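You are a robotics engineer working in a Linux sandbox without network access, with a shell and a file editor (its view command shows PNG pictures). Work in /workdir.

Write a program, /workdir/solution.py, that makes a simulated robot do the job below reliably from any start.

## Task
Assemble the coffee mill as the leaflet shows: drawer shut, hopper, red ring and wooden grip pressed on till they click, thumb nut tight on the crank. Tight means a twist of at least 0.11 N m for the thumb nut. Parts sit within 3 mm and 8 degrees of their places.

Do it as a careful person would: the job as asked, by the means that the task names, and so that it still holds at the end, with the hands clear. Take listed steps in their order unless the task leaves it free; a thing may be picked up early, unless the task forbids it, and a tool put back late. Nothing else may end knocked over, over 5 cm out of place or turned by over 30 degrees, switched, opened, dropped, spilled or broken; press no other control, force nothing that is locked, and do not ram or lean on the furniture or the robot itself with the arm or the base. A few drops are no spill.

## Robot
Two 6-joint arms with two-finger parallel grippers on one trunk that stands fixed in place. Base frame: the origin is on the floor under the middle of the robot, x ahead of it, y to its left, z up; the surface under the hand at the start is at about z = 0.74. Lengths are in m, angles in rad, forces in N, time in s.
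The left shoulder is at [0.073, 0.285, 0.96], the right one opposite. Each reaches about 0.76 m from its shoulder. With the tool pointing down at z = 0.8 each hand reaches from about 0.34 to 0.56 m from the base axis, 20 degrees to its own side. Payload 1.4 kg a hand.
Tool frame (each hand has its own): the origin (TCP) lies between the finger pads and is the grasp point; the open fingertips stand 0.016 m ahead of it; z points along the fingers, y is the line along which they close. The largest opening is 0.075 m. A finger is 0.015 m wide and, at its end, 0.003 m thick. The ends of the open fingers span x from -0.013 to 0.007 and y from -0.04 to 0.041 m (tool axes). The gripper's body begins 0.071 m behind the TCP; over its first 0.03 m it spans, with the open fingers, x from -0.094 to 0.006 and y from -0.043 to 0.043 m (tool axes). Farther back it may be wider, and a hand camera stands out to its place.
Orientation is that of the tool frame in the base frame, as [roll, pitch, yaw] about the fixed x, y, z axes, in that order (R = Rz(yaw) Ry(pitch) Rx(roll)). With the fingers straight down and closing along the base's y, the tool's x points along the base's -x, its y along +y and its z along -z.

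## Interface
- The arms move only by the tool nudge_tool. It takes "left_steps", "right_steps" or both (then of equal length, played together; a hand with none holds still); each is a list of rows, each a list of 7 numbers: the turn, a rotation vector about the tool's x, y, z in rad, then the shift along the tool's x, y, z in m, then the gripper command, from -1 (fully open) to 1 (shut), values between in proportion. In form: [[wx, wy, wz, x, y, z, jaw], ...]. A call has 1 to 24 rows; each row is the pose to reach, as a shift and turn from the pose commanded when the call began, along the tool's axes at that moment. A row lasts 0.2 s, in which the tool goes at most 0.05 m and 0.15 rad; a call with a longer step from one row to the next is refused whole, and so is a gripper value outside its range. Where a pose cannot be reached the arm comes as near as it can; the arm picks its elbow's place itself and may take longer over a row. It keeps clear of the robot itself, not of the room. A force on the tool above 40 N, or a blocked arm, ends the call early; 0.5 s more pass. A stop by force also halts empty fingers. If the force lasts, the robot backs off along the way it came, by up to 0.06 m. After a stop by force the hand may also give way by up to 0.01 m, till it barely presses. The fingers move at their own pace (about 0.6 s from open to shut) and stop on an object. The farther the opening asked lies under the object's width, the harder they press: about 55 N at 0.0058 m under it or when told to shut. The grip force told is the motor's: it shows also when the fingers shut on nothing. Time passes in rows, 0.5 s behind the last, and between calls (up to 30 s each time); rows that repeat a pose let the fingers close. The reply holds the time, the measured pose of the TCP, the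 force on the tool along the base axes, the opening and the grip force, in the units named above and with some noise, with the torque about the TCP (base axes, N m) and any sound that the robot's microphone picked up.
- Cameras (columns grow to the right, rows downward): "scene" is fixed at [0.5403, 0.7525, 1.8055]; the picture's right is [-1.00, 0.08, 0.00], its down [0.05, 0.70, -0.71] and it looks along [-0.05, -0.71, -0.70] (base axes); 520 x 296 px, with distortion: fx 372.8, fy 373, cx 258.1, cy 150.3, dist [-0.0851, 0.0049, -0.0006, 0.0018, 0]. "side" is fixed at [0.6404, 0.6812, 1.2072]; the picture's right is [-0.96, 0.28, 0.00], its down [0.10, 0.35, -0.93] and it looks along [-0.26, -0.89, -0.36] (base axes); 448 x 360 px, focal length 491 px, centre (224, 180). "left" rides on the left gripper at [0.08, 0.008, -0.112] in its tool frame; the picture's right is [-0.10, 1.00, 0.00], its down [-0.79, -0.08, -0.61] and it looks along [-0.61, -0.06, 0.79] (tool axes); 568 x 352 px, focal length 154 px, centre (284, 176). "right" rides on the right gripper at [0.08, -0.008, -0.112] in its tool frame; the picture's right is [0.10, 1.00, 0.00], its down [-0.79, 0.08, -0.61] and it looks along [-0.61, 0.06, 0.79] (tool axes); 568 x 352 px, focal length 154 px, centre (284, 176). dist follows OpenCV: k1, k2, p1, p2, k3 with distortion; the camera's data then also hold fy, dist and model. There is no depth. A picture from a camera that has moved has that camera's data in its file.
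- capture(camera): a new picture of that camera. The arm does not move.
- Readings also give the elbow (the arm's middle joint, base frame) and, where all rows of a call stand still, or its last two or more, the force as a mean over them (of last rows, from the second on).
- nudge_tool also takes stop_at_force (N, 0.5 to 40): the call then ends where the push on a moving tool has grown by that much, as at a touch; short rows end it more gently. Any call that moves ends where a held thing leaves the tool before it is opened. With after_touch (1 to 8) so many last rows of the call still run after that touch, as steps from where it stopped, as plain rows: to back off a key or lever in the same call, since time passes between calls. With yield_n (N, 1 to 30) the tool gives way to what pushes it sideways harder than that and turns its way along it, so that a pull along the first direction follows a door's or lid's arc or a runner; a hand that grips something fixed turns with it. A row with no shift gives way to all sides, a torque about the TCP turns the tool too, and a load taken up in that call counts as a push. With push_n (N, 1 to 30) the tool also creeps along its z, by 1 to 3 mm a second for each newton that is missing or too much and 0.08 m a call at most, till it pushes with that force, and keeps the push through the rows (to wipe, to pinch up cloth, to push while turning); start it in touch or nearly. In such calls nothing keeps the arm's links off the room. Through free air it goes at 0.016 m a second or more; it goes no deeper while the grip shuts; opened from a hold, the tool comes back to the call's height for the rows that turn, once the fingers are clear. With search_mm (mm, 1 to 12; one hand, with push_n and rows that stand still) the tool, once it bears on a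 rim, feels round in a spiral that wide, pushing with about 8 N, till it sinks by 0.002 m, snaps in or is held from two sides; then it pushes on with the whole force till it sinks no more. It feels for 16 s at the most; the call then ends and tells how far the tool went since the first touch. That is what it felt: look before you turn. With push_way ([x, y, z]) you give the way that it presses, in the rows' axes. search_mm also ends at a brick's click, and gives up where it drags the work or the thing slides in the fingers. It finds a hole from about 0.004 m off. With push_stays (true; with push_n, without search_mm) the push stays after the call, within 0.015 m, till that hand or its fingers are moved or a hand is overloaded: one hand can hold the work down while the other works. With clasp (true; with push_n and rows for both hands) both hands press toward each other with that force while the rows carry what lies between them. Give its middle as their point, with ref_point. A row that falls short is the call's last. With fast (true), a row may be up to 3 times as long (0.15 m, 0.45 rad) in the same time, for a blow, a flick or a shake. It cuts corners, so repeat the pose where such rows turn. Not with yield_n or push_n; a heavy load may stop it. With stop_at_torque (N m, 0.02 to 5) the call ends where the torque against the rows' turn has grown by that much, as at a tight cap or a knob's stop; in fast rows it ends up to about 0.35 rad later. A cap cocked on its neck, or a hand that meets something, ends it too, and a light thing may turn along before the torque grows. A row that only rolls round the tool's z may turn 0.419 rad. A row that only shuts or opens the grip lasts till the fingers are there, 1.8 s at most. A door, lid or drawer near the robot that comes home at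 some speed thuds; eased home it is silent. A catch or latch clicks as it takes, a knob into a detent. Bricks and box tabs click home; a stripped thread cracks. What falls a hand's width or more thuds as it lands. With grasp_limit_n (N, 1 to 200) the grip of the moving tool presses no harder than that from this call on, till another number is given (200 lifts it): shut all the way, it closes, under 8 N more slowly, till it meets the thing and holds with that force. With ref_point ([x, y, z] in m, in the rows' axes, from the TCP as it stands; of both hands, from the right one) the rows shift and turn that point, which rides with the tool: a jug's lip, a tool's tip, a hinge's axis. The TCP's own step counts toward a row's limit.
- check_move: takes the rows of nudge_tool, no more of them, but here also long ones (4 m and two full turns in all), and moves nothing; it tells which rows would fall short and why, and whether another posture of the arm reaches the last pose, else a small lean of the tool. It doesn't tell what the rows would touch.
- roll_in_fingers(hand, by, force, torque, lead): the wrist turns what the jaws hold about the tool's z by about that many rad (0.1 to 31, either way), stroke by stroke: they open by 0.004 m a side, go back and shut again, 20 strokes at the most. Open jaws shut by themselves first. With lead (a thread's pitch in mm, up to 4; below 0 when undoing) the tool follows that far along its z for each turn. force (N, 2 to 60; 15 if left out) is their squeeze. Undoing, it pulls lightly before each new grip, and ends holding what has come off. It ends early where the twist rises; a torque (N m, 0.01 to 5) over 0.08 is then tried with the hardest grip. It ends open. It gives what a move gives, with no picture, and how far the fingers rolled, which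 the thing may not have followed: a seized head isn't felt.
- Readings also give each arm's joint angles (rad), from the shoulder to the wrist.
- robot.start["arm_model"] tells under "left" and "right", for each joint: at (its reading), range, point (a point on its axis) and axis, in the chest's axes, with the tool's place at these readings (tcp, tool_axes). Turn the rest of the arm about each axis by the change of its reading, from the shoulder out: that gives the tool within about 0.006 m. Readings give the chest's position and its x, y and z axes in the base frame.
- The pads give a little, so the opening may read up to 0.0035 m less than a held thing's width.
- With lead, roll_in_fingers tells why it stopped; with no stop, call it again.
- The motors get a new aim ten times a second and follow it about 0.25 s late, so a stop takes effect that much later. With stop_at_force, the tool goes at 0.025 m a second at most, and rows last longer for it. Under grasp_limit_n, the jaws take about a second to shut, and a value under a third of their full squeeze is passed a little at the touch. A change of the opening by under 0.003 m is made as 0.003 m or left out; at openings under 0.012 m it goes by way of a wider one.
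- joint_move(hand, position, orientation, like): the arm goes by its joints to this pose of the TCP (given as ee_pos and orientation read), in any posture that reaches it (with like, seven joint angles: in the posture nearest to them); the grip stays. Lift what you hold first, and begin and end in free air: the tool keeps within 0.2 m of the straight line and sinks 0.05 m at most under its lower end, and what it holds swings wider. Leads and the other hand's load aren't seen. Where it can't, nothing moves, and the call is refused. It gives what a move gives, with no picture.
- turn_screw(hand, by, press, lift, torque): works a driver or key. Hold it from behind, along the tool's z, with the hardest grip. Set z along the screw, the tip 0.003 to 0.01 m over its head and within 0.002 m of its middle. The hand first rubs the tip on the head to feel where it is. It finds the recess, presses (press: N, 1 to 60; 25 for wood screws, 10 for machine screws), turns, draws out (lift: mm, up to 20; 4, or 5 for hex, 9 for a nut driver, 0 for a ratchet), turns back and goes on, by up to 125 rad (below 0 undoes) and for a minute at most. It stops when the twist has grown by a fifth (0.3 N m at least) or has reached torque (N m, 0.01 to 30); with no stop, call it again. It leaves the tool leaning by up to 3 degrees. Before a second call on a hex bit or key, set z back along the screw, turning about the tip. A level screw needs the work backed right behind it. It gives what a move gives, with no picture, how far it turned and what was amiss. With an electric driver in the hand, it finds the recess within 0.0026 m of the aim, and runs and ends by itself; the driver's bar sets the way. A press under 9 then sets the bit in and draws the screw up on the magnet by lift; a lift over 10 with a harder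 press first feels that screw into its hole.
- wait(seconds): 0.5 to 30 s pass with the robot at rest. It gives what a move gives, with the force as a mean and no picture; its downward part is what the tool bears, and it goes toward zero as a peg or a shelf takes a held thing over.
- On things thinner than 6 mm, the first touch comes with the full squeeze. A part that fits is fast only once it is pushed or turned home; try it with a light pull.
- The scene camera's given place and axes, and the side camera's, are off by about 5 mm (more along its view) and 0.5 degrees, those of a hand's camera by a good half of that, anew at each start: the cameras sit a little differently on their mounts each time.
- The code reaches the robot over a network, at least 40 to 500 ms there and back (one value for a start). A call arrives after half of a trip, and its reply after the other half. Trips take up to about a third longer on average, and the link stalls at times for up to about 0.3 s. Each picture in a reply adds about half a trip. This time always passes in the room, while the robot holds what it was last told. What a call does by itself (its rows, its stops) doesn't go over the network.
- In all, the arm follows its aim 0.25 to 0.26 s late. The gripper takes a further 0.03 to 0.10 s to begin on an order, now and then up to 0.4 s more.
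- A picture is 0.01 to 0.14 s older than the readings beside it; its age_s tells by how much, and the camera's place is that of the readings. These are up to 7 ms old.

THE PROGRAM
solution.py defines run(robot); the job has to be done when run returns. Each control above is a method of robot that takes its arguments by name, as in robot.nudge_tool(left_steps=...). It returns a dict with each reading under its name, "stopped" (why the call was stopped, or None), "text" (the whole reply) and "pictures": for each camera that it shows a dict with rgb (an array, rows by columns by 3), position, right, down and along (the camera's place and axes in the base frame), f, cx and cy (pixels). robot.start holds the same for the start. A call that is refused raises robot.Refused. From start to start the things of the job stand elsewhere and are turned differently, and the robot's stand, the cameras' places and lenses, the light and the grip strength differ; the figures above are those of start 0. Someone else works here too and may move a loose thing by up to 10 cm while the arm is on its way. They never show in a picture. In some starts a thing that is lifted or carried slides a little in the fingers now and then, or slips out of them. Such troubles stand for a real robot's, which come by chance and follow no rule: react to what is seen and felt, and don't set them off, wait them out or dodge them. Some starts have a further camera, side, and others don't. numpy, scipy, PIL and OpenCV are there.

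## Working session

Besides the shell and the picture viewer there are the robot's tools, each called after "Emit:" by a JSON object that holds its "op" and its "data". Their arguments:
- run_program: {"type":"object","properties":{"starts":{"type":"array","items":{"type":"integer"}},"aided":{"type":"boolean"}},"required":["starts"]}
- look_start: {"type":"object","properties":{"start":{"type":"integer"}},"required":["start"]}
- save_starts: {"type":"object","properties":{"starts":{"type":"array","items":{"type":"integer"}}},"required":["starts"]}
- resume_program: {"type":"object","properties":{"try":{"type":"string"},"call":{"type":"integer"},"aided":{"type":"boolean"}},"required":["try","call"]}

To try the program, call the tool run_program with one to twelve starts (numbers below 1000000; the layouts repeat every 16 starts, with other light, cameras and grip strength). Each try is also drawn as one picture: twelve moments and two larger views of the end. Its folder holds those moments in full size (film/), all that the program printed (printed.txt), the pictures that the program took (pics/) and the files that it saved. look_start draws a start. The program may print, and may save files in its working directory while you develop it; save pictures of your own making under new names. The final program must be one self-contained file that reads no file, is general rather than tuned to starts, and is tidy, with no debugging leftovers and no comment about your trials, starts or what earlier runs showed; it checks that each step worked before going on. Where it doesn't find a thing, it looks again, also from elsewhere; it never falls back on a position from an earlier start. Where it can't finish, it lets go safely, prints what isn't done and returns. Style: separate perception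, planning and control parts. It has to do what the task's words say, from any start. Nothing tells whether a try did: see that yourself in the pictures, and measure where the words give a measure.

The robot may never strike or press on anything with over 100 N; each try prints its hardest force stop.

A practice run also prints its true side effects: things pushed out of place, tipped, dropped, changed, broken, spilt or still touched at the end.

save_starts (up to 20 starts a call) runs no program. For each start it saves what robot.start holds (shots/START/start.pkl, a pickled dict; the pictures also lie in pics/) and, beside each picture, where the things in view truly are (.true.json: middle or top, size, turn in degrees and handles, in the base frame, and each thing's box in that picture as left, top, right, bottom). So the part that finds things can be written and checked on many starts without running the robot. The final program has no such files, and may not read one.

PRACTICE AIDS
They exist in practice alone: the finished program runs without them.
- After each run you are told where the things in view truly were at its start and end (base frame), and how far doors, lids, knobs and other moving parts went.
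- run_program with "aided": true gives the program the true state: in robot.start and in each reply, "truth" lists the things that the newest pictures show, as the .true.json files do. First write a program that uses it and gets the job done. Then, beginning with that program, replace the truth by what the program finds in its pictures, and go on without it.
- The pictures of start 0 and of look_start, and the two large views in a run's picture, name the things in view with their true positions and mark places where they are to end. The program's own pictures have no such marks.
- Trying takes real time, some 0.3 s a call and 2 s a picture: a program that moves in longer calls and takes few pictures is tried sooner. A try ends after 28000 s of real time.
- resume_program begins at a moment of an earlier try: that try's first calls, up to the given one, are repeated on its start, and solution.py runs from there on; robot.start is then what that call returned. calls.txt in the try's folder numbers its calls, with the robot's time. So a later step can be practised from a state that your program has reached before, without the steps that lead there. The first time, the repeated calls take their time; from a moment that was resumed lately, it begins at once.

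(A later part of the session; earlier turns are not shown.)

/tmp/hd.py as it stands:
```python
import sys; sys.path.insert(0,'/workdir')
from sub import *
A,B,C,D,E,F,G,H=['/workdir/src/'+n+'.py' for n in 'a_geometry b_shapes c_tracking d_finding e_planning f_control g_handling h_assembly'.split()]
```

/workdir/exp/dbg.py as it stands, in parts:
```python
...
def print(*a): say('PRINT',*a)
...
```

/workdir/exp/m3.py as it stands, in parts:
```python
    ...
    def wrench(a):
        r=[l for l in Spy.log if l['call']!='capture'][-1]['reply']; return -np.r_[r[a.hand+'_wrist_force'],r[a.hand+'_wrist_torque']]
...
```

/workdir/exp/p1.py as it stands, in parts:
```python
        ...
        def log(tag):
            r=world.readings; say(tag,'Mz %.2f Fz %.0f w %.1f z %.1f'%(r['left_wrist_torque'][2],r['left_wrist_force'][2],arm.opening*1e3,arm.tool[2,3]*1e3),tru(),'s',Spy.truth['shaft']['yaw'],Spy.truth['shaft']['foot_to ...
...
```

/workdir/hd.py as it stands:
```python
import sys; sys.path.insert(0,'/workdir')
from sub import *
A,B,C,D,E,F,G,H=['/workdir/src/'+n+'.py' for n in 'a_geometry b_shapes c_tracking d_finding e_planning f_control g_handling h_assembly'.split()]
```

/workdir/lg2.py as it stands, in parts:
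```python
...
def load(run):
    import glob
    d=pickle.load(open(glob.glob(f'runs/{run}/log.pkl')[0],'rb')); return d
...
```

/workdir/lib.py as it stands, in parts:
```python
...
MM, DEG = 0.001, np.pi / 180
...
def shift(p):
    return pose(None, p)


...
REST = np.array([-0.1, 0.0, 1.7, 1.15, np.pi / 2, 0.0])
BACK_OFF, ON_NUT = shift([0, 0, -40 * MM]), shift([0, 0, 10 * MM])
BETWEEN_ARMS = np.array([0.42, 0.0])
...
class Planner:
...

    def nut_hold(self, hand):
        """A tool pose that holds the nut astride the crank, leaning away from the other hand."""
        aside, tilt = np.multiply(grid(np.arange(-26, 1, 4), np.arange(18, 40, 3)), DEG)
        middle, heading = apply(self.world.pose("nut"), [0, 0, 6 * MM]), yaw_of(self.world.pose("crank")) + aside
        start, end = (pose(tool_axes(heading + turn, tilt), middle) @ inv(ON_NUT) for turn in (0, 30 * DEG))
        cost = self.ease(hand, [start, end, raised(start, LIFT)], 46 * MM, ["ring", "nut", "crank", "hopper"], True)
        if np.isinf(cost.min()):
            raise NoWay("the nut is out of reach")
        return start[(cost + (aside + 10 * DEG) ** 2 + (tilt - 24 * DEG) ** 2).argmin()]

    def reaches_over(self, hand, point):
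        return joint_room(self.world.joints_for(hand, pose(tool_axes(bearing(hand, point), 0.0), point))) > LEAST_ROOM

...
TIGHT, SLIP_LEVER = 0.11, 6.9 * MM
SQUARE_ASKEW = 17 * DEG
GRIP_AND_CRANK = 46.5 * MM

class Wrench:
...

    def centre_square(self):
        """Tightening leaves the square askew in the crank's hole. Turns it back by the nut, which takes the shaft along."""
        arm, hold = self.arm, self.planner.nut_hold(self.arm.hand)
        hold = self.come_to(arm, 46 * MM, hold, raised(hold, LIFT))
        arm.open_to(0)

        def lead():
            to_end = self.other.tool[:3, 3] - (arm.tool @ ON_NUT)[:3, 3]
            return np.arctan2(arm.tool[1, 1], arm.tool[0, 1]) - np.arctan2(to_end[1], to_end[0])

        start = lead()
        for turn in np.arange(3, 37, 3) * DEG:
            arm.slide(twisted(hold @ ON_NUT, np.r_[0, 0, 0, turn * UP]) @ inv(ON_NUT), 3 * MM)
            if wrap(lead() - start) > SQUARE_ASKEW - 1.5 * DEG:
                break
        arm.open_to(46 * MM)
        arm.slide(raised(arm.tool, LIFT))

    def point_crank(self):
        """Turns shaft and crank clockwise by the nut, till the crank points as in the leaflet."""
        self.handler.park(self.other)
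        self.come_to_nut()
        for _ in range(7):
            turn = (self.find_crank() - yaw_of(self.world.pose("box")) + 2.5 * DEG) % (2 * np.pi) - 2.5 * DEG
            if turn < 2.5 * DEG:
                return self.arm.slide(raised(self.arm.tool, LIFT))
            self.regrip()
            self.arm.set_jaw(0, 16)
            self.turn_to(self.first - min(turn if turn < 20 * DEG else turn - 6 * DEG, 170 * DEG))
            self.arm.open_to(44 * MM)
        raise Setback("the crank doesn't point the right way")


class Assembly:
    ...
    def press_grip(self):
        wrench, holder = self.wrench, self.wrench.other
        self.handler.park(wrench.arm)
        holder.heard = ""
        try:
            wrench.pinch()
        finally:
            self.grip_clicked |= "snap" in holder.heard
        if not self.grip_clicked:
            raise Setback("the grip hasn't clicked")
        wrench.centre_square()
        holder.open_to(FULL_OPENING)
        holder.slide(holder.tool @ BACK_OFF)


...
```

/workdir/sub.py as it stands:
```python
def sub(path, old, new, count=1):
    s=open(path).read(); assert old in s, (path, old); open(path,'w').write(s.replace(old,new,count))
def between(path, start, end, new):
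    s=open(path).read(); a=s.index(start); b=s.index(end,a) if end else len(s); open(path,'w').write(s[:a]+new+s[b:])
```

```bash
cd /workdir && cat exp/dbg.py exp/drop.py; cat s.sh o.sh
```

```text
# ---------------------------------------------------------------- development shim
import pickle, builtins, time, traceback, copy
np.set_printoptions(precision=1, suppress=True, linewidth=200)
NAMES={'mill box':'box','grounds drawer':'drawer','ring burr':'burr','burr shaft':'shaft','shaft block':'stand','crank':'crank','bean hopper':'hopper','grind ring':'ring','thumb nut':'nut','wooden grip':'grip','leaflet':'leaflet'}
PER={'stand':90,'hopper':180,'burr':180,'ring':1,'nut':1,'grip':1,'shaft':90}
_out=[]
def say(*a):
    if not _out: _out.append(open('out.txt','w'))
    builtins.print('%3d'%len(Spy.log),*a,file=_out[0],flush=True)
def print(*a): say('PRINT',*a)
def extra_text(r):
    return ' / '.join(l for l in r['text'].split('\n') if not l.startswith(('time','left_','right_','chest','taken','left joints allow','right joints allow')))
class Abort(BaseException): pass
class Spy:
    t0=None; limit=1300
    log=[]; truth={}; world=None; handler=None
    def __init__(s,robot):
        Spy.t0=time.time()
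        try:
            import signal
            def stop(*a): raise Abort('alarm')
            signal.signal(signal.SIGALRM,stop); signal.alarm(4800)
        except Exception as e: say('no alarm',e)
        s.robot=robot; s.start=robot.start; s.Refused=robot.Refused; s.note(robot.start)
    def note(s,r):
        for t in r.get('truth') or []: Spy.truth[NAMES.get(t['name'],t['name'])]=t
    def __getattr__(s,name):
        def call(**k):
            if len(Spy.log)>Spy.limit or time.time()-Spy.t0>4500: raise Abort('budget')
            r=getattr(s.robot,name)(**k); s.note(r)
            e={a:b for a,b in r.items() if a!='pictures'}
            e['pictures']={c:{**p,'rgb':cv2.imencode('.png',p['rgb'])[1]} for c,p in (r.get('pictures') or {}).items()}
            Spy.log.append(dict(call=name,args=k,reply=e,world=snapshot() if name=='capture' else None))
            if extra_text(r): say('   >>',extra_text(r)[:300])
            return r
        return call
    def dump(s):
        say('wall %.0f cpu %.0f'%(time.time()-Spy.t0,time.process_time()))
        w=Spy.world
        pickle.dump(dict(start=dict(s.start),log=Spy.log,table=np.packbits(w.table),fix=[b.pose for b in w.fixtures],marks=MARKS),open('log.pkl','wb'))
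MARKS={}
def snapshot():
    w=Spy.world
    return None if w is None else dict(frames=[(None if f.parent is None else w.frames.index(f.parent),f.value) for f in w.frames],cov=w.cov.copy(),known=set(w.known),q={h:w.links[h].q for h in HANDS},opening=dict(w.opening))
def versus(name):
    world=Spy.world
    if name not in Spy.truth: return name
    t=Spy.truth[name]; T=world.pose(name); c=apply(T,SHAPES[name].middle)
    return '%s e-t %s yaw %.0f tilt %.0f/%s foot %.0f'%(name,(c-t['centre'])*1e3,wrap(yaw_of(T)-t['yaw']*DEG,PER.get(name,360)*DEG)/DEG,lean_of(T)/DEG,t['tilt'],(t['foot_top_z'][0]-TABLE_Z)*1e3)
def describe(name,p):
    T=p.goal@p.grasp.tool
    return f"{name} {p.hand} cost {p.cost:.1f} tilt {np.degrees(np.arctan2(-T[2,0],-T[2,2])):.0f} width {p.grasp.width*1e3:.0f} from {Spy.world.pose(name)[:2,3]*1e3} goal {p.goal[:3,3]*1e3} yaw {np.degrees(yaw_of(p.goal)):.0f}"
def hook(cls,method,before=None,after=None):
    f=getattr(cls,method)
    def g(s,*a,**k):
        if before: before(s,*a)
        r=f(s,*a,**k)
        if after: after(s,r,*a)
        return r
    setattr(cls,method,g)
def tru():
    t=Spy.truth
    if 'nut' not in t or 'shaft' not in t: return ''
    return 'nutz %.0f c %.0f s-c %.0f n-s %.0f tilt %s box %s %s'%(t['nut']['foot_top_z'][0]*1e3-740,t['crank']['yaw'],wrap(t['shaft']['yaw']-t['crank']['yaw'],90),wrap(t['nut']['yaw']-t['shaft']['yaw'],360),t['crank']['tilt'],t['box']['centre'][:2],t['box']['yaw'])
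def verdict():
    t=Spy.truth
    if len(t)<9: return ''
    b=t['box']; R=rot_z(b['yaw']*DEG); o=[]
    for n in ('drawer','burr','shaft','hopper','ring','crank','nut','grip'):
        p=(np.array(t[n]['centre'])-b['centre'])@R*1e3
        o.append('%s %.0f,%.0f,%.0f/%.0f/%s'%(n[:2],p[0],p[1],t[n]['foot_top_z'][0]*1e3-740,wrap(t[n]['yaw']-b['yaw'],PER.get(n,360)),t[n]['tilt']))
    return ' '.join(o)
def _init(s,r,*a): Spy.world=s.world; Spy.handler=s
hook(Handler,'__init__',after=_init)
def _look(s,r,*c):
    bad=' '.join('%s %.2f'%(k,v) for k,v in s.matches.items() if v<.55)
    if bad: say('  look',*c,bad)
hook(Lookout,'look',after=_look)
hook(Lookout,'try_find',after=lambda s,r,n,v,f: say('  find','%.2f col %.2f'%(r,f.score),len(v),versus(n)) if len(Spy.log)>45 or r<.7 else None)
hook(Lookout,'take_stock',after=lambda s,r,v: say('STOCK missing',s.world.missing(),len(s.world.fixtures),'box yaw',versus('box')))
hook(Handler,'pick',before=lambda s,n,p: say('PICK',describe(n,p)),after=lambda s,r,n,p: say('  lifted w %.1f'%(s.held.arm.opening*1e3),versus(n)))
hook(Handler,'align',after=lambda s,r,target,*a: say('  aligned',difference(s.world.pose(s.held.name),target())[:3]*1e3,versus(s.held.name),versus('box')[:26]))
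hook(Handler,'insert',after=lambda s,r,*a: say('  inserted left %.1f'%(r*1e3),versus(s.held.name)))
hook(Assembly,'check_seated',after=lambda s,r,n: say('SEATED',versus(n),'match %.2f'%s.handler.lookout.matches.get(n,-1),s.offset(n,'box',0)*1e3))
hook(Assembly,'shut_drawer',after=lambda s,r: say('SHUT',versus('drawer'),s.offset('drawer','box',DRAWER_HOME)*1e3))
hook(Wrench,'twist',after=lambda s,r: say('    twist %.3f Mz %.2f'%r,tru()))
hook(Wrench,'find_crank',after=lambda s,r: say('    crank %.1f'%(r/DEG),tru()))
for m in ('run_down','tighten','pinch','centre_square','point_crank'): hook(Wrench,m,after=lambda s,r,*a,m=m: say(' ',m,s.arm.hand,'w %.1f'%(s.other.opening*1e3),tru()))
_attempt=attempt
def attempt(handler,name,*a):
    MARKS[name]=dict(snapshot(),call=len(Spy.log),arms={h:(a.aim,a.droop,a.jaw) for h,a in handler.arms.items()})
    if name==STOP_AT: raise Abort('stop at')
    return _attempt(handler,name,*a)
STOP_AT=None
_run=run
def run(robot):
    spy=Spy(robot)
    try: _run(spy)
    except BaseException: say(traceback.format_exc())
    say('VERDICT',verdict()); spy.dump()

# ---------------------------------------------------------------- practice of recoveries (development only)
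PLAN={(625,231):{'shaft':'drop'},(532,43):{'shaft':'drop','grip':'tip'},(637,136):{'hopper':'tip','ring':'tip'},
      (539,9):{'burr':'rake','nut':'tip'},(530,-340):{'grip':'rake','crank':'roll'},(519,110):{'burr':'tip','shaft':'drop'}}
TODO={}
_pick=Handler.pick
def pick(s,name,plan):
    how=TODO.pop(name,None)
    if how=='rake':
        s.rake(name); raise Setback('practice rake')
    _pick(s,name,plan)
    if how:
        arm=s.held.arm; T=arm.tool
        if how!='drop':
            opts=[twisted(T,np.r_[-back*rot_z(bearing(arm.hand,T[:3,3]))[:,0]+up*UP,ang*DEG*unit(np.cross(T[:3,1],UP))]) for ang in (65,-65,55,-55) for up in (0,.02) for back in (0,.03,.06)]
            opts=[o for o in opts if joint_room(arm.joints_for(o))>.09 and s.planner.clearance(arm.hand,arm.joints_for(o)[None],.06,load=name)[0]>.004]
            if opts: arm.slide(opts[0])
        arm.open_to(plan.grasp.opening+.02); arm.play([arm.aim]*4)
        say('DROPPED',versus(name)); s.write_off(name); s.held=None; arm.load=0.
        raise Setback('practice drop')
Handler.pick=pick
hook(Handler,'rake',before=lambda s,n: say('RAKE',versus(n),Spy.truth[n]['centre']),after=lambda s,r,n: say('  raked',Spy.truth[n]['centre'],Spy.truth[n]['tilt']))
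_run2=run
def run(robot):
    b=[t for t in robot.start['truth'] if t['name']=='mill box'][0]['centre']
    for k,v in PLAN.items():
        if abs(k[0]-b[0]*1e3)+abs(k[1]-b[1]*1e3)<5: TODO.update(v)
    _run2(robot)
#!/bin/bash
for d in runs/$1; do echo "== $d"; grep "PRINT\|>>\|VERDICT\|run_down\|tighten [lr]\|pinch\|centre_sq\|point_crank\|wall\|Error\|DROPPED\|RAKE\|raked${2:+\\|$2}" $d/out.txt | grep -v 'heard: snap\|>> stopped' | sed 's/  */ /g; s/PRINT //; s/Setback in trying to/!!/; s/box \[.*//; s/; the commanded.*//' | uniq -f1 | cut -c1-${W:-200}; done
#!/bin/bash
# o.sh RUNGLOB [from-call] [to-call]: compact out.txt ; X=regex to drop
for d in runs/$1; do echo "== $d"; grep -v '^    [a-z~^]\|^  File\|Traceback' $d/out.txt | grep -v "${X:-^$}" | awk -v a=${2:-0} -v b=${3:-99999} '($1+0>=a && $1+0<=b) || $1+0==0' | sed 's/  */ /g; s/ e-t / /g; s/\[ /[/g; s/ \]/]/g; s/PRINT //; s/Setback with/!!/' | uniq | cut -c1-${W:-150}; done
```

```bash
cd /workdir && ls runs | tail -20; ls runs/021*start10*; cat t12.py; python3 t12.py runs/022_start12* runs/021_start2* 2>&1 | cut -c1-2500
```

```text
020_start0
020_start10
020_start2
020_start3
020_start4
020_start7
021_start0
021_start10
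021_start2
021_start4
021_start6
021_start7
022_start12
022_start13
022_start3
022_start5
022_start8
022_start9
023_start12
024_start12
calls.txt
film
film.png
log.pkl
out.txt
pics
printed.txt
solution.py
import sys,re
for run in sys.argv[1:]:
    o=[]
    for l in open(f'runs/{run}/out.txt'):
        m=re.match(r'\s*(\d+)\s+twist (\S+) Mz (\S+) nutz (\S+) c (\S+) s-c (\S+) n-s (\S+)',l)
        if m: o.append('%d/%d z%s c%s %s %s'%(float(m[2])*100,float(m[3])*100,m[4][1:],m[5],m[6],m[7]))
        elif 'run_down' in l or 'come to a seat' in l: o.append('\n['+l.split()[0]+' '+l.split()[1]+']')
    print('==',run); print(' | '.join(o))
Traceback (most recent call last):
  File "/workdir/t12.py", line 4, in <module>
    for l in open(f'runs/{run}/out.txt'):
             ~~~~^^^^^^^^^^^^^^^^^^^^^^^
FileNotFoundError: [Errno 2] No such file or directory: 'runs/runs/022_start12/out.txt'
```

```bash
cd /workdir && cat src/f_control.py
```

```text
# ======================================================================================
# Control
# ======================================================================================

STIFFNESS = np.array([80.0, 80, 80, 10, 10, 10])
FRICTION_LAG = np.array([0.005, 0.015, 0.008, 0.009, 0.007, 0.006])
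SHAKE = FRICTION_LAG * [1, 1, -1, -1, -1, 1]
ROW_SHIFT, ROW_TURN, ROWS_PER_CALL = 0.048, 0.145, 24
FULL_SQUEEZE = 200


class Arm:
    """Drives one arm by joint vectors. The joints are springs with dry friction."""

    def __init__(self, robot, world, hand, arms):
        self.robot, self.world, self.hand, self.arms = robot, world, hand, arms
        self.aim = self.q
        self.droop = np.zeros(6)
        self.jaw, self.squeeze, self.load = -1.0, FULL_SQUEEZE, 0.0
        self.heard = ""

    @property
    def q(self):
        return self.world.links[self.hand].q

    @property
    def tool(self):
        return self.world.tool(self.hand)

    @property
    def opening(self):
        return self.world.opening[self.hand]

    def joints_for(self, T):
        return self.world.joints_for(self.hand, T)

    def rows_between(self, start, end, pace):
        step = difference(forward(self.hand, end), forward(self.hand, start))
        if norm(step[:3]) < pace * ROW_SHIFT and norm(step[3:]) < pace * ROW_TURN:
            return [end]
        return self.rows_between(start, (start + end) / 2, pace) + self.rows_between((start + end) / 2, end, pace)

    def play(self, aims, fast=False):
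        """Commands these joint vectors, one to a row."""
        aims = [self.aim, *within_limits(np.array(aims), 0.06)]
        aims = [q for pair in zip(aims, aims[1:]) for q in self.rows_between(*pair, 3 if fast else 1)]
        for batch in batches(aims, ROWS_PER_CALL):
            steps = inv(forward(self.hand, self.aim)) @ forward(self.hand, batch)
            rows = np.c_[rot_log(steps[:, :3, :3]), steps[:, :3, 3], np.full(len(batch), self.jaw)].round(9)
            reply = self.robot.nudge_tool(**{self.hand + "_steps": rows.tolist()}, fast=fast, grasp_limit_n=self.squeeze)
            self.world.take_readings(reply)
            self.heard += reply["text"]
            self.aim = batch[-1]
            if reply["stopped"]:
                for arm in self.arms.values():
                    arm.aim = arm.q
                raise Setback(reply["stopped"])
            if "out of reach" in reply["text"]:
                self.world.take_readings(self.robot.wait(seconds=1.5))
                self.aim = self.aims_for(self.q)
                raise Setback("the %s arm fell short" % self.hand)

    def set_jaw(self, width, squeeze=FULL_SQUEEZE):
        self.jaw, self.squeeze = 1 - 2 * min(width / FULL_OPENING, 1), squeeze

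    def open_to(self, width):
        self.set_jaw(width)
        self.play([self.aim] * 2)

    def strain(self, q, force):
        """How far the aims have to lie beyond the joints for the tool to push with this force."""
        work = forward(self.hand, q[..., None, :] + 1e-6 * np.eye(7, 6, -1))[..., :3, 3] @ force
        return (work[..., 1:] - work[..., :1]) * 1e6 / STIFFNESS

    def aims_for(self, q):
        return q + self.droop + self.strain(q, self.load * UP)

    def follow(self, waypoints, step):
        ends = [self.q, *waypoints]
        self.play(self.aims_for(np.vstack([joint_line(self.hand, a, b, step) for a, b in zip(ends, ends[1:])] + ends[-1:])))

    def leading_aims(self, tools, force=0 * UP):
        """Aims that take the tool through these poses: each is ahead of its joint by the lag of friction."""
        q, leads = self.joints_for(np.array(tools)), [0]
        for step in np.diff(np.vstack([self.q, q]), axis=0):
            leads.append(np.clip(leads[-1] + 2 * step, -0.8 * FRICTION_LAG, 0.8 * FRICTION_LAG))
        return self.aims_for(q) + leads[1:] + self.strain(q, force)

    def slide(self, T, step=8 * MM, force=0 * UP):
        """Moves the tool along a straight line."""
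        way = difference(T, self.tool)
        parts = np.linspace(0, 1, int(max(norm(way[:3]), 0.1 * norm(way[3:])) / step) + 2)[1:]
        self.play(self.leading_aims([twisted(self.tool, part * way) for part in parts], force))

    def push(self, q, force):
        """Builds up a force on what the tool touches with the joints at q."""
        self.play(np.linspace(self.aim, self.aims_for(q) + self.strain(q, force), 5)[1:])

    def press_home(self):
        """Presses down, harder and harder, till it clicks; tells whether it did."""
        q, height = self.q, self.tool[2, 3]
        for force in range(4, 37, 4):
            if "snap" not in self.heard and self.tool[2, 3] > height - 9 * MM:
                self.push(q, -force * UP)
        self.push(q, -2 * UP)
        return "snap" in self.heard

    def bear(self, load):
        """Takes up a weight, or gives it over, without moving."""
        self.load = load
        self.push(self.q, 0 * UP)

    def settle(self, T, tolerance, tries=4):
        """Shakes the joints out of their friction till the tool rests at T; tells how far off it is."""
        q = self.joints_for(T)
        for _ in range(tries):
            if self.miss(T) < tolerance:
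                break
            fading = np.r_[np.linspace(1.6, 0.5, 14) * (-1) ** np.arange(14), 0]
            self.play(self.aims_for(q) + fading[:, None] * SHAKE)
            self.droop = np.clip(self.droop + 0.6 * (q - self.q), -0.03, 0.03)
        return self.miss(T)

    def compliance(self, way):
        """How far the tool gives way in this direction for each newton."""
        return way @ (jacobian(self.hand, self.q) @ self.strain(self.q, way))[:3]

    def miss(self, T):
        return norm(difference(T, self.tool) * [1, 1, 0.7, 0.05, 0.05, 0.05])
```

```bash
cd /workdir; python3 t12.py 022_start12 022_start9 021_start2 2>&1 | cut -c1-2600
```

```text
== 022_start12
2/0 z74 c-54 -2 -150 | 3/-1 z74 c-54 -3 3 | 4/7 z73 c-55 -2 156 | 4/5 z73 c-56 -1 -52 | 5/6 z72 c-56 -1 99 | 
[430 run_down] | 5/-3 z72 c-56 0 99 | 5/4 z72 c-56 0 93 | 5/7 z72 c-56 -1 88 | 5/2 z72 c-56 -1 83 | 5/3 z72 c-56 -2 77 | 5/4 z72 c-56 -2 72 | 5/5 z72 c-56 -2 65 | 5/2 z72 c-56 -2 60 | 5/4 z72 c-56 -2 54 | 5/2 z72 c-56 -2 48 | 5/5 z72 c-56 -2 42 | 5/4 z72 c-56 -2 36 | 5/6 z72 c-56 -2 30 | 5/3 z72 c-56 -2 24 | 5/6 z72 c-56 -2 18 | 5/5 z72 c-57 -1 11 | 5/5 z72 c-57 -1 6 | 6/2 z72 c-57 -1 0 | 6/7 z72 c-57 -1 -6 | 6/7 z72 c-57 -1 -12 | 6/4 z72 c-57 -1 -18 | 6/3 z72 c-57 -1 -24 | 6/7 z72 c-57 -1 -30 | 6/6 z72 c-57 -1 -36 | 6/3 z72 c-57 -2 -41 | 6/5 z72 c-57 -2 -47 | 7/7 z72 c-57 -2 -53 | 7/5 z72 c-58 -1 -59 | 7/4 z72 c-58 -1 -65 | 7/1 z72 c-57 -2 -71 | 7/10 z72 c-58 -1 -77 | 7/7 z72 c-58 -1 -83 | 7/3 z72 c-58 -1 -89 | 7/5 z72 c-58 -1 -95 | 8/7 z72 c-58 -1 -101 | 7/0 z72 c-56 -1 -107 | 8/3 z72 c-57 0 -113 | 8/4 z72 c-57 0 -119 | 8/5 z72 c-57 0 -124 | 8/7 z72 c-58 0 -129 | 8/5 z72 c-58 0 -135 | 8/4 z72 c-58 0 -141 | 8/5 z72 c-58 0 -147 | 9/2 z72 c-58 0 -153 | 8/7 z72 c-58 0 -160 | 8/5 z72 c-58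 0 -165 | 8/4 z72 c-58 0 -172 | 8/5 z72 c-58 0 -177 | 8/7 z72 c-58 0 176 | 8/4 z72 c-58 0 171 | 8/7 z72 c-58 -1 165 | 8/8 z72 c-58 -1 159 | 8/3 z72 c-58 -1 154 | 8/5 z72 c-58 -1 147 | 8/4 z72 c-57 -2 141 | 8/4 z72 c-58 -1 135 | 8/2 z72 c-57 -2 129 | 7/1 z72 c-57 -2 123 | 7/5 z72 c-57 -2 117 | 7/5 z72 c-57 -2 111 | 7/2 z72 c-57 -3 106 | 7/4 z72 c-57 -3 100 | 7/5 z72 c-57 -3 94 | 7/2 z72 c-56 -4 88 | 7/4 z72 c-57 -3 82 | 7/2 z72 c-56 -4 76 | 7/3 z72 c-56 -4 70 | 7/4 z72 c-56 -5 65 | 7/3 z72 c-56 -5 59 | 6/5 z72 c-56 -3 53 | 6/2 z71 c-56 -3 47 | 0/1 z71 c-52 -5 -158 | 0/5 z71 c-53 -8 -3 | 0/5 z70 c-53 -11 150 | 2/15 z70 c-54 -12 55 | 4/16 z70 c-55 -13 -115 | 
[542 run_down] | 3/-4 z70 c-54 -15 -113 | 4/15 z70 c-55 -14 -118 | 4/12 z70 c-55 -14 -124 | 4/15 z70 c-55 -14 -130 | 4/16 z69 c-55 -15 -134 | 5/21 z69 c-56 -14 -140 | 5/15 z69 c-56 -14 -146 | 6/16 z69 c-56 -14 -151 | 6/20 z69 c-56 -15 -157 | 7/21 z69 c-56 -15 -162 | 7/20 z69 c-56 -15 -168 | 7/19 z69 c-56 -15 -174 | 7/26 z69 c-57 -14 -179 | 7/22 z69 c-57 -14 176 | 8/21 z69 c-57 -15 171 | 8/20 z69 c-57 -15 165 | 8/25 z69 c-57 -15 162 | 10/27 z69 c-58 -16 162 | 11/41 z69 c-59 -18 162 | 14/44 z69 c-60 -21 162
== 022_start9
1/5 z75 c-69 -1 72 | 1/5 z74 c-69 -2 -134 | 1/6 z74 c-70 -2 19 | 1/3 z73 c-70 -2 172 | 1/4 z73 c-70 -2 -36 | 2/6 z72 c-70 -2 116 | 2/4 z72 c-70 -2 -91 | 2/7 z71 c-70 -4 62 | 2/3 z71 c-70 -6 -144 | 2/4 z70 c-70 -10 11 | 2/4 z70 c-70 -13 166 | 4/16 z70 c-72 -12 126 | 6/23 z70 c-75 -13 30 | 
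[613 run_down] | 5/-4 z70 c-72 -12 29 | 6/19 z70 c-74 -13 28 | 7/15 z70 c-75 -12 22 | 7/15 z70 c-75 -13 17 | 8/16 z70 c-76 -13 12 | 8/22 z70 c-78 -12 7 | 9/18 z70 c-79 -12 2 | 9/20 z70 c-79 -13 -3 | 9/16 z70 c-80 -13 -8 | 10/21 z70 c-81 -13 -13 | 10/20 z70 c-83 -13 -17 | 11/22 z70 c-84 -12 -23 | 11/24 z70 c-85 -13 -27 | 12/24 z70 c-86 -13 -32 | 13/28 z70 c-88 -13 -36 | 15/22 z70 c-93 -13 -37 | 16/22 z70 c-99 -13 -37 | 16/16 z70 c-104 -13 -38 | 10/1 z70 c-112 -13 -38 | 10/3 z70 c-118 -13 -38 | 10/4 z70 c-124 -13 -37 | 10/3 z70 c-130 -13 -38 | 10/2 z70 c-136 -13 -38 | 10/4 z70 c-142 -13 -38 | 9/3 z70 c-148 -13 -38 | 9/3 z70 c-154 -13 -38 | 9/6 z70 c-160 -13 -38 | 9/7 z70 c-166 -13 -38 | 9/2 z70 c-172 -13 -38 | 9/0 z70 c-178 -13 -38 | 9/1 z70 c176 -13 -38 | 9/5 z70 c170 -13 -38 | 8/5 z70 c164 -13 -38 | 8/1 z70 c158 -13 -38 | 8/3 z70 c152 -13 -38 | 8/2 z70 c146 -13 -38 | 8/3 z70 c141 -14 -37 | 8/-1 z70 c135 -13 -38 | 7/2 z70 c129 -14 -37 | 7/3 z70 c123 -13 -38 | 7/6 z70 c117 -13 -38 | 7/2 z70 c111 -13 -38 | 7/3 z70 c105 -13 -38 | 7/1 z70 c99 -13 -38 | 7/1 z70 c93 -13 -38 | 7/3 z70 c87 -13 -38 | 7/3 z70 c81 -13 -38 | 7/4 z70 c75 -13 -38 | 7/3 z70 c69 -13 -38 | 7/7 z70 c63 -13 -38 | 7/0 z70 c57 -14 -37 | 7/4 z70 c51 -13 -38 | 7/1 z70 c45 -13 -38 | 7/5 z70 c39 -13 -38 | 7/3 z70 c33 -13 -38 | 7/6 z70 c27 -13 -38 | 7/1 z70 c21 -13 -38 | 7/2 z70 c15 -13 -38 | 6/3 z70 c9 -13 -38 | 6/0 z70 c3 -13 -38 | 6/7 z70 c-3 -13 -38 | 6/1 z70 c-9 -13 -38 | 6/0 z70 c-15 -13 -38 | 6/1 z70 c-21 -13 -38 | 6/2 z70 c-27 -13 -38 | 6/5 z70 c-33 -13 -38 | 6/2 z70 c-39 -13 -38 | 6/1 z70 c-45 -13 -38 | 6/1 z70 c-51 -13 -38 | 6/6 z70 c-57 -13 -38 | 6/3 z70 c-63 -13 -38
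== 021_start2
-2/6 z73 c89 -2 -83 | -2/5 z73 c89 -2 71 | -2/7 z73 c89 -2 -136 | -2/6 z72 c89 -3 17 | -2/3 z72 c89 -4 171 | -2/7 z71 c89 -6 -35 | -2/5 z71 c89 -8 120 | -2/3 z70 c89 -11 -85 | -1/10 z70 c89 -14 79 | 1/7 z70 c87 -13 40 | 3/17 z70 c86 -13 21 | 3/11 z70 c85 -13 2 | 3/18 z70 c85 -13 -17 | 3/19 z70 c85 -14 -23 | 5/20 z70 c84 -13 -24 | 4/15 z70 c85 -14 -26 | 6/14 z70 c83 -13 -27 | 6/18 z70 c83 -14 -27 | 6/15 z70 c83 -14 -27 | 6/17 z70 c83 -14 -28 | -6/7 z70 c-114 -12 -29 | -7/6 z70 c37 -12 -29 | -8/6 z70 c-172 -12 -29 | -8/5 z70 c-20 -13 -28 | -9/4 z70 c130 -12 -29 | -9/5 z70 c-75 -13 -28 | -9/4 z70 c76 -12 -29 | -9/5 z70 c-134 -12 -29 | -10/2 z70 c17 -12 -29 | -10/6 z70 c168 -12 -29 | -10/5 z70 c-41 -12 -29 | -10/4 z70 c110 -12 -29 | -11/3 z70 c-99 -12 -29 | -11/3 z70 c52 -12 -29 | -11/0 z70 c-157 -13 -28 | -11/2 z70 c-6 -13 -28 | -11/5 z70 c145 -13 -28 | -12/4 z70 c-64 -13 -28 | -12/6 z70 c86 -12 -29 | -12/6 z70 c-122 -12 -29 | 
[586 PRINT] | 4/12 z70 c85 -13 -55 | 6/13 z69 c84 -13 -55 | 6/8 z69 c84 -13 -55 | 6/11 z69 c83 -13 -54 | 6/12 z69 c83 -13 -54 | 6/8 z69 c83 -14 -53 | 6/10 z70 c83 -14 -53 | 7/11 z69 c83 -14 -54 | 
[629 run_down] | 8/9 z70 c83 -15 -56 | 8/8 z70 c82 -14 -62 | 8/19 z69 c82 -14 -68 | 8/7 z69 c82 -14 -73 | 8/15 z69 c82 -14 -79 | 8/13 z69 c82 -14 -85 | 9/14 z69 c82 -14 -91 | 9/12 z69 c82 -14 -97 | 12/28 z69 c80 -14 -99 | 15/36 z69 c78 -13 -99 | 18/40 z69 c77 -14 -99 | 22/49 z69 c75 -14 -99
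```

```bash
cd /workdir && grep -H -B2 -A4 "left the tool" runs/02[0-2]*/out.txt | grep -v "look \|>>\|^--" | sed 's/runs.//; s/.out.txt.//; s/  */ /g; s/PRINT Setback in trying to/!!/; s/cost.*width/w/' | cut -c1-150 | head -90
```

```text
020_start0 28 PICK box right w 55 from [ 484.6 -103.8] goal [300. 0. 740.] yaw 165
020_start0 43 lifted w 53.1 box e-t [-1.6 5.7 1.5] yaw 0 tilt 0/0 foot 33
020_start0 44 PRINT Setback with the box: the right arm stopped: stopped in row 8 (right hand): the held thing left the tool; the commanded pose is no
020_start0 52 find box lean 0 0.89 4 box e-t [-2.3 6.2 0.1] yaw 0 tilt 0/0 foot 0
020_start0 52 PICK box left w 55 from [406.7 -51.8] goal [300. 0. 740.] yaw 165
020_start0 69 lifted w 53.1 box e-t [-2.4 6.6 1.7] yaw -0 tilt 1/1 foot 31
020_start0 79 PICK drawer right w 12 from [ 594.3 -199.9] goal [479.7 150.2 740. ] yaw 60
020_start2227 PICK hopper right w 17 from [ 530.3 -308.8] goal [303.1 -21.9 824.5] yaw 15
020_start2242 lifted w 16.3 hopper e-t [ 3.4 -2.1 0.7] yaw -0 tilt 0/0 foot 36
020_start2243 PRINT Setback with the hopper: the right arm stopped: stopped in row 6 (right hand): the held thing left the tool; the commanded pose is
020_start2252 find hopper lean 0 0.57 4 hopper e-t [ 4.7 -14.6 -7.2] yaw 83 tilt 0/74 foot -30
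020_start2252 PICK hopper right w 17 from [ 438.7 -316.6] goal [303. -22. 824.5] yaw 15
020_start2255 PRINT Setback with the hopper: not where it was: hopper
020_start7289 PICK hopper right w 17 from [ 335.3 -378.5] goal [ 240. -210. 740.] yaw -90
020_start7302 lifted w 16.3 hopper e-t [-3.6 2.2 0.3] yaw 0 tilt 0/0 foot 40
020_start7303 PRINT Setback with the hopper: the right arm stopped: stopped in row 9 (right hand): the held thing left the tool; the commanded pose is
020_start7311 find hopper lean 0 0.92 4 hopper e-t [-2.8 2.2 0.7] yaw -0 tilt 0/0 foot 0
020_start7311 PICK hopper right w 17 from [ 323.2 -301.8] goal [ 270. -210. 740.] yaw 90
020_start7317 PRINT Setback with the hopper: not where it was: crank
020_start7404 SEATED hopper e-t [-2.5 3. 0. ] yaw 0 tilt 0/0 foot 84 match 0.92 [ 0.1 -0.1 84. ]
020_start7404 PICK ring right w 29 from [ 447.5 -270.6] goal [322.7 -24. 885.4] yaw 45
020_start7418 PRINT Setback with the ring: the right arm stopped: stopped in row 6 (right hand): the held thing left the tool; the commanded pose is n
020_start7427 find ring lean 0 0.93 4 ring e-t [-2.2 2.5 -0.3] yaw -0 tilt 0/0 foot 0
020_start7427 find ring lean 90 0.62 4 ring e-t [-1.8 7.3 7.9] yaw -0 tilt 89/0 foot 0
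020_start7427 PICK ring right w 29 from [ 447.8 -272.5] goal [323. -24. 885.5] yaw 45
020_start7480 PICK crank right w 11 from [ 533.6 -275.7] goal [323.1 -24. 899. ] yaw 75
020_start7494 lifted w 11.0 crank e-t [-2.2 4.3 0.8] yaw 0 tilt 0/0 foot 40
020_start7495 PRINT Setback with the crank: the right arm stopped: stopped in row 3 (right hand): the held thing left the tool; the commanded pose is 
020_start7503 find crank lean 0 0.92 4 crank e-t [-1.5 2.3 -0.1] yaw 0 tilt 0/0 foot 0
020_start7503 PICK crank right w 11 from [ 539.4 -263.5] goal [323. -23.9 899. ] yaw 75
020_start7515 lifted w 11.0 crank e-t [-2.1 4.3 0.4] yaw -0 tilt 0/0 foot 38
020_start7530 aligned [-0.3 0.6 -0.2] crank e-t [-2.7 2.9 0.8] yaw 0 tilt 0/1 foot 185 box e-t [-2.3 3. 0.4] y
021_start0 28 PICK box right w 55 from [ 484.6 -104.6] goal [300. 0. 740.] yaw 165
021_start0 42 lifted w 53.1 box e-t [-1.8 4.3 1.7] yaw 0 tilt 0/0 foot 35
021_start0 43 !! stand the box ready: stopped in row 14 (right hand): the held thing left the tool; the commanded pose is now the measured one
021_start0 51 find 0.88 col 0.85 4 box e-t [-2.9 5.5 0.1] yaw 0 tilt 0/0 foot 0
021_start0 51 find 0.87 col 0.83 4 box e-t [-3. 5.7 0.1] yaw 0 tilt 0/0 foot 0
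021_start0 51 PICK box left w 55 from [350.1 -15.5] goal [300. 0. 740.] yaw 165
021_start0 64 lifted w 54.8 box e-t [-2.1 6.2 1.1] yaw -1 tilt 1/1 foot 35
021_start0459 twist 0.060 Mz 0.19 nutz 169 c 85 s-c -16 n-s 61 tilt 1 box [0.305, -0.004] 164.0
021_start0461 twist 0.055 Mz 0.19 nutz 169 c 85 s-c -15 n-s 59 tilt 1 box [0.305, -0.004] 164.0
021_start0463 !! tighten the nut: stopped in row 14 (right hand): the held thing left the tool; the commanded pose is now the measured one
021_start0494 twist -0.130 Mz 0.04 nutz 170 c -175 s-c -13 n-s 58 tilt 0 box [0.305, -0.004] 164.0
021_start0496 twist -0.129 Mz 0.05 nutz 170 c -24 s-c -13 n-s 58 tilt 0 box [0.305, -0.004] 164.0
021_start2467 twist 0.038 Mz 0.19 nutz 170 c 85 s-c -14 n-s -23 tilt 1 box [0.298, -0.025] 15.0
021_start2469 twist 0.052 Mz 0.20 nutz 170 c 84 s-c -13 n-s -24 tilt 1 box [0.298, -0.025] 15.0
021_start2471 !! tighten the nut: stopped in row 12 (right hand): the held thing left the tool; the commanded pose is now the measured one
021_start2502 twist 0.047 Mz 0.15 nutz 170 c 85 s-c -14 n-s -26 tilt 1 box [0.298, -0.025] 15.0
021_start2504 twist 0.065 Mz 0.14 nutz 170 c 83 s-c -13 n-s -27 tilt 1 box [0.298, -0.025] 15.0
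021_start2508 twist 0.065 Mz 0.15 nutz 170 c 83 s-c -14 n-s -27 tilt 1 box [0.298, -0.025] 15.0
021_start2510 twist 0.069 Mz 0.17 nutz 170 c 83 s-c -14 n-s -28 tilt 1 box [0.298, -0.025] 15.0
021_start2512 !! tighten the nut: stopped in row 12 (right hand): the held thing left the tool; the commanded pose is now the measured one
021_start2544 twist -0.065 Mz 0.07 nutz 170 c -114 s-c -12 n-s -29 tilt 0 box [0.298, -0.025] 15.0
021_start2546 twist -0.071 Mz 0.06 nutz 170 c 37 s-c -12 n-s -29 tilt 0 box [0.298, -0.025] 15.0
021_start7382 SEATED ring e-t [-2.9 3.4 -0.3] yaw 0 tilt 0/0 foot 146 match 0.97 [ 0.2 -0.4 146. ]
021_start7382 PICK crank right w 11 from [ 533. -275.6] goal [323.2 -21.7 899.4] yaw 13
021_start7395 !! fit the crank: stopped in row 5 (right hand): the held thing left the tool; the commanded pose is now the measured one
021_start7403 find 0.93 col 0.85 4 crank e-t [-1.8 2.8 -0.1] yaw 0 tilt 0/0 foot 0
021_start7403 PICK crank right w 11 from [ 532.6 -273.1] goal [323.5 -22.1 899.3] yaw 13
021_start7414 lifted w 11.0 crank e-t [-2.7 3.4 1. ] yaw -0 tilt 0/0 foot 36
021_start7438 aligned [ 0.3 -0.2 0.5] crank e-t [-2.7 3.2 -0.3] yaw -0 tilt 0/1 foot 187 box e-t [-2.7 2.6 0.2] y
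022_start8123 PICK burr left w 38 from [416.8 397.6] goal [301.3 0. 824.4] yaw -61
022_start8136 lifted w 37.0 burr e-t [-0. -0.8 1.1] yaw -2 tilt 3/0 foot 39
022_start8137 !! fit the burr: stopped in row 5 (left hand): the held thing left the tool; the commanded pose is now the measured one
022_start8146 find 0.79 col 0.71 4 burr e-t [-0.3 -0. 0.2] yaw 4 tilt 0/180 foot 0
022_start8146 find 0.60 col 0.65 4 burr e-t [ 178.4 -476.9 16. ] yaw -80 tilt 87/180 foot 0
022_start8146 find 0.00 col 0.61 4 burr e-t [ 193.6 -387.9 15.6] yaw -55 tilt 90/180 foot 0
022_start8146 find 0.00 col 0.59 4 burr e-t [ 192. -383.7 0.2] yaw 86 tilt 0/180 foot 0
022_start8146 PICK burr left w 38 from [343.7 387. ] goal [301.4 -0.1 824.5] yaw -61
022_start8157 lifted w 36.2 burr e-t [-2. 1.1 1. ] yaw 5 tilt 1/180 foot 39
022_start8158 !! fit the burr: stopped in row 5 (left hand): the held thing left the tool; the commanded pose is now the measured one
022_start8166 find 0.82 col 0.72 4 burr e-t [-0.6 0.8 0.2] yaw 36 tilt 0/180 foot 0
022_start8166 find 0.59 col 0.64 4 burr e-t [ 143.1 -419.4 15.5] yaw 87 tilt 91/180 foot 0
022_start8166 PICK burr left w 38 from [378.4 332.8] goal [301.5 0. 824.6] yaw -61
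022_start8292 PICK hopper left w 17 from [449.4 90.3] goal [300.3 -0.7 824.6] yaw 119
022_start8302 !! fit the hopper: stopped in row 5 (left hand): the held thing left the tool; the commanded pose is now the measured one
022_start8310 find 0.94 col 0.89 4 hopper e-t [-1. -0.7 0.7] yaw -0 tilt 0/0 foot 0
022_start8310 PICK hopper left w 17 from [445. 93.3] goal [300.8 -0.4 824.7] yaw 119
022_start8324 lifted w 16.3 hopper e-t [-1.2 -1.2 0.2] yaw -0 tilt 1/1 foot 37
022_start8325 !! fit the hopper: stopped in row 3 (left hand): the held thing left the tool; the commanded pose is now the measured one
022_start8333 find 0.84 col 0.83 4 hopper e-t [-1.1 -0.3 0.9] yaw 40 tilt 73/74 foot -15
022_start8333 PICK hopper left w 4 from [405.1 90.6] goal [330. 392.9 742.4] yaw 72
022_start8336 !! fit the hopper: the hopper isn't as it was
022_start8338 PICK hopper left w 4 from [405.1 90.6] goal [420. 273.4 742.9] yaw 3
022_start8349 !! fit the hopper: stopped in row 5 (left hand): the held thing left the tool; the commanded pose is now the measured one
022_start8357 find 0.76 col 0.70 4 hopper e-t [ 0.2 -1.2 -1.4] yaw -0 tilt 75/74 foot -24
022_start8357 find 0.00 col 0.57 4 hopper e-t [-3.4 -4.4 -7.2] yaw 10 tilt 0/74 foot -24
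022_start8357 PICK hopper left w 4 from [395.2 96.4] goal [388.2 303.1 743.1] yaw 46
022_start9 47 PICK drawer left w 12 from [493.6 301.9] goal [540.3 360. 740. ] yaw -90
022_start9 58 !! shut the drawer: stopped in row 5 (left hand): the held thing left the tool; the commanded pose is now the measured one
```

```bash
cd /workdir && cat > /tmp/e.py <<'EOF'
from hd import *
between(H,'    def centre_square(self):','    def point_crank(self):','')
sub(H,'SQUARE_ASKEW = 17 * DEG\n','')
sub(H,'        wrench.centre_square()\n','')
between(E,'    def nut_hold(self, hand):','    def reaches_over(self','')
sub(E,'BACK_OFF, ON_NUT = shift([0, 0, -40 * MM]), shift([0, 0, 10 * MM])','BACK_OFF = shift([0, 0, -40 * MM])')
sub('/workdir/exp/dbg.py',"'centre_square',","")
EOF
cat sub.py; python3 /tmp/e.py; grep -n "def point_crank\|def reaches_over" src/*; python3 - <<'EOF'
import pickle,glob
for d in sorted(glob.glob('runs/02[12]*')):
    L=pickle.load(open(d+'/log.pkl','rb'))['log']
    print(d[5:],[round(max(e['reply'].get(h+'_grip_force',0) for e in L)) for h in ('left','right')],end='; ')
EOF
```

```text
def sub(path, old, new, count=1):
    s=open(path).read(); assert old in s, (path, old); open(path,'w').write(s.replace(old,new,count))
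def between(path, start, end, new):
    s=open(path).read(); a=s.index(start); b=s.index(end,a) if end else len(s); open(path,'w').write(s[:a]+new+s[b:])
src/e_planning.py:378:    def reaches_over(self, hand, point):
src/h_assembly.py:149:    def point_crank(self):
021_start0 [56, 56]; 021_start10 [58, 58]; 021_start2 [55, 55]; 021_start4 [53, 53]; 021_start6 [59, 59]; 021_start7 [54, 54]; 022_start12 [60, 60]; 022_start13 [53, 53]; 022_start3 [56, 55]; 022_start5 [55, 54]; 022_start8 [60, 59]; 022_start9 [56, 56]; 
```

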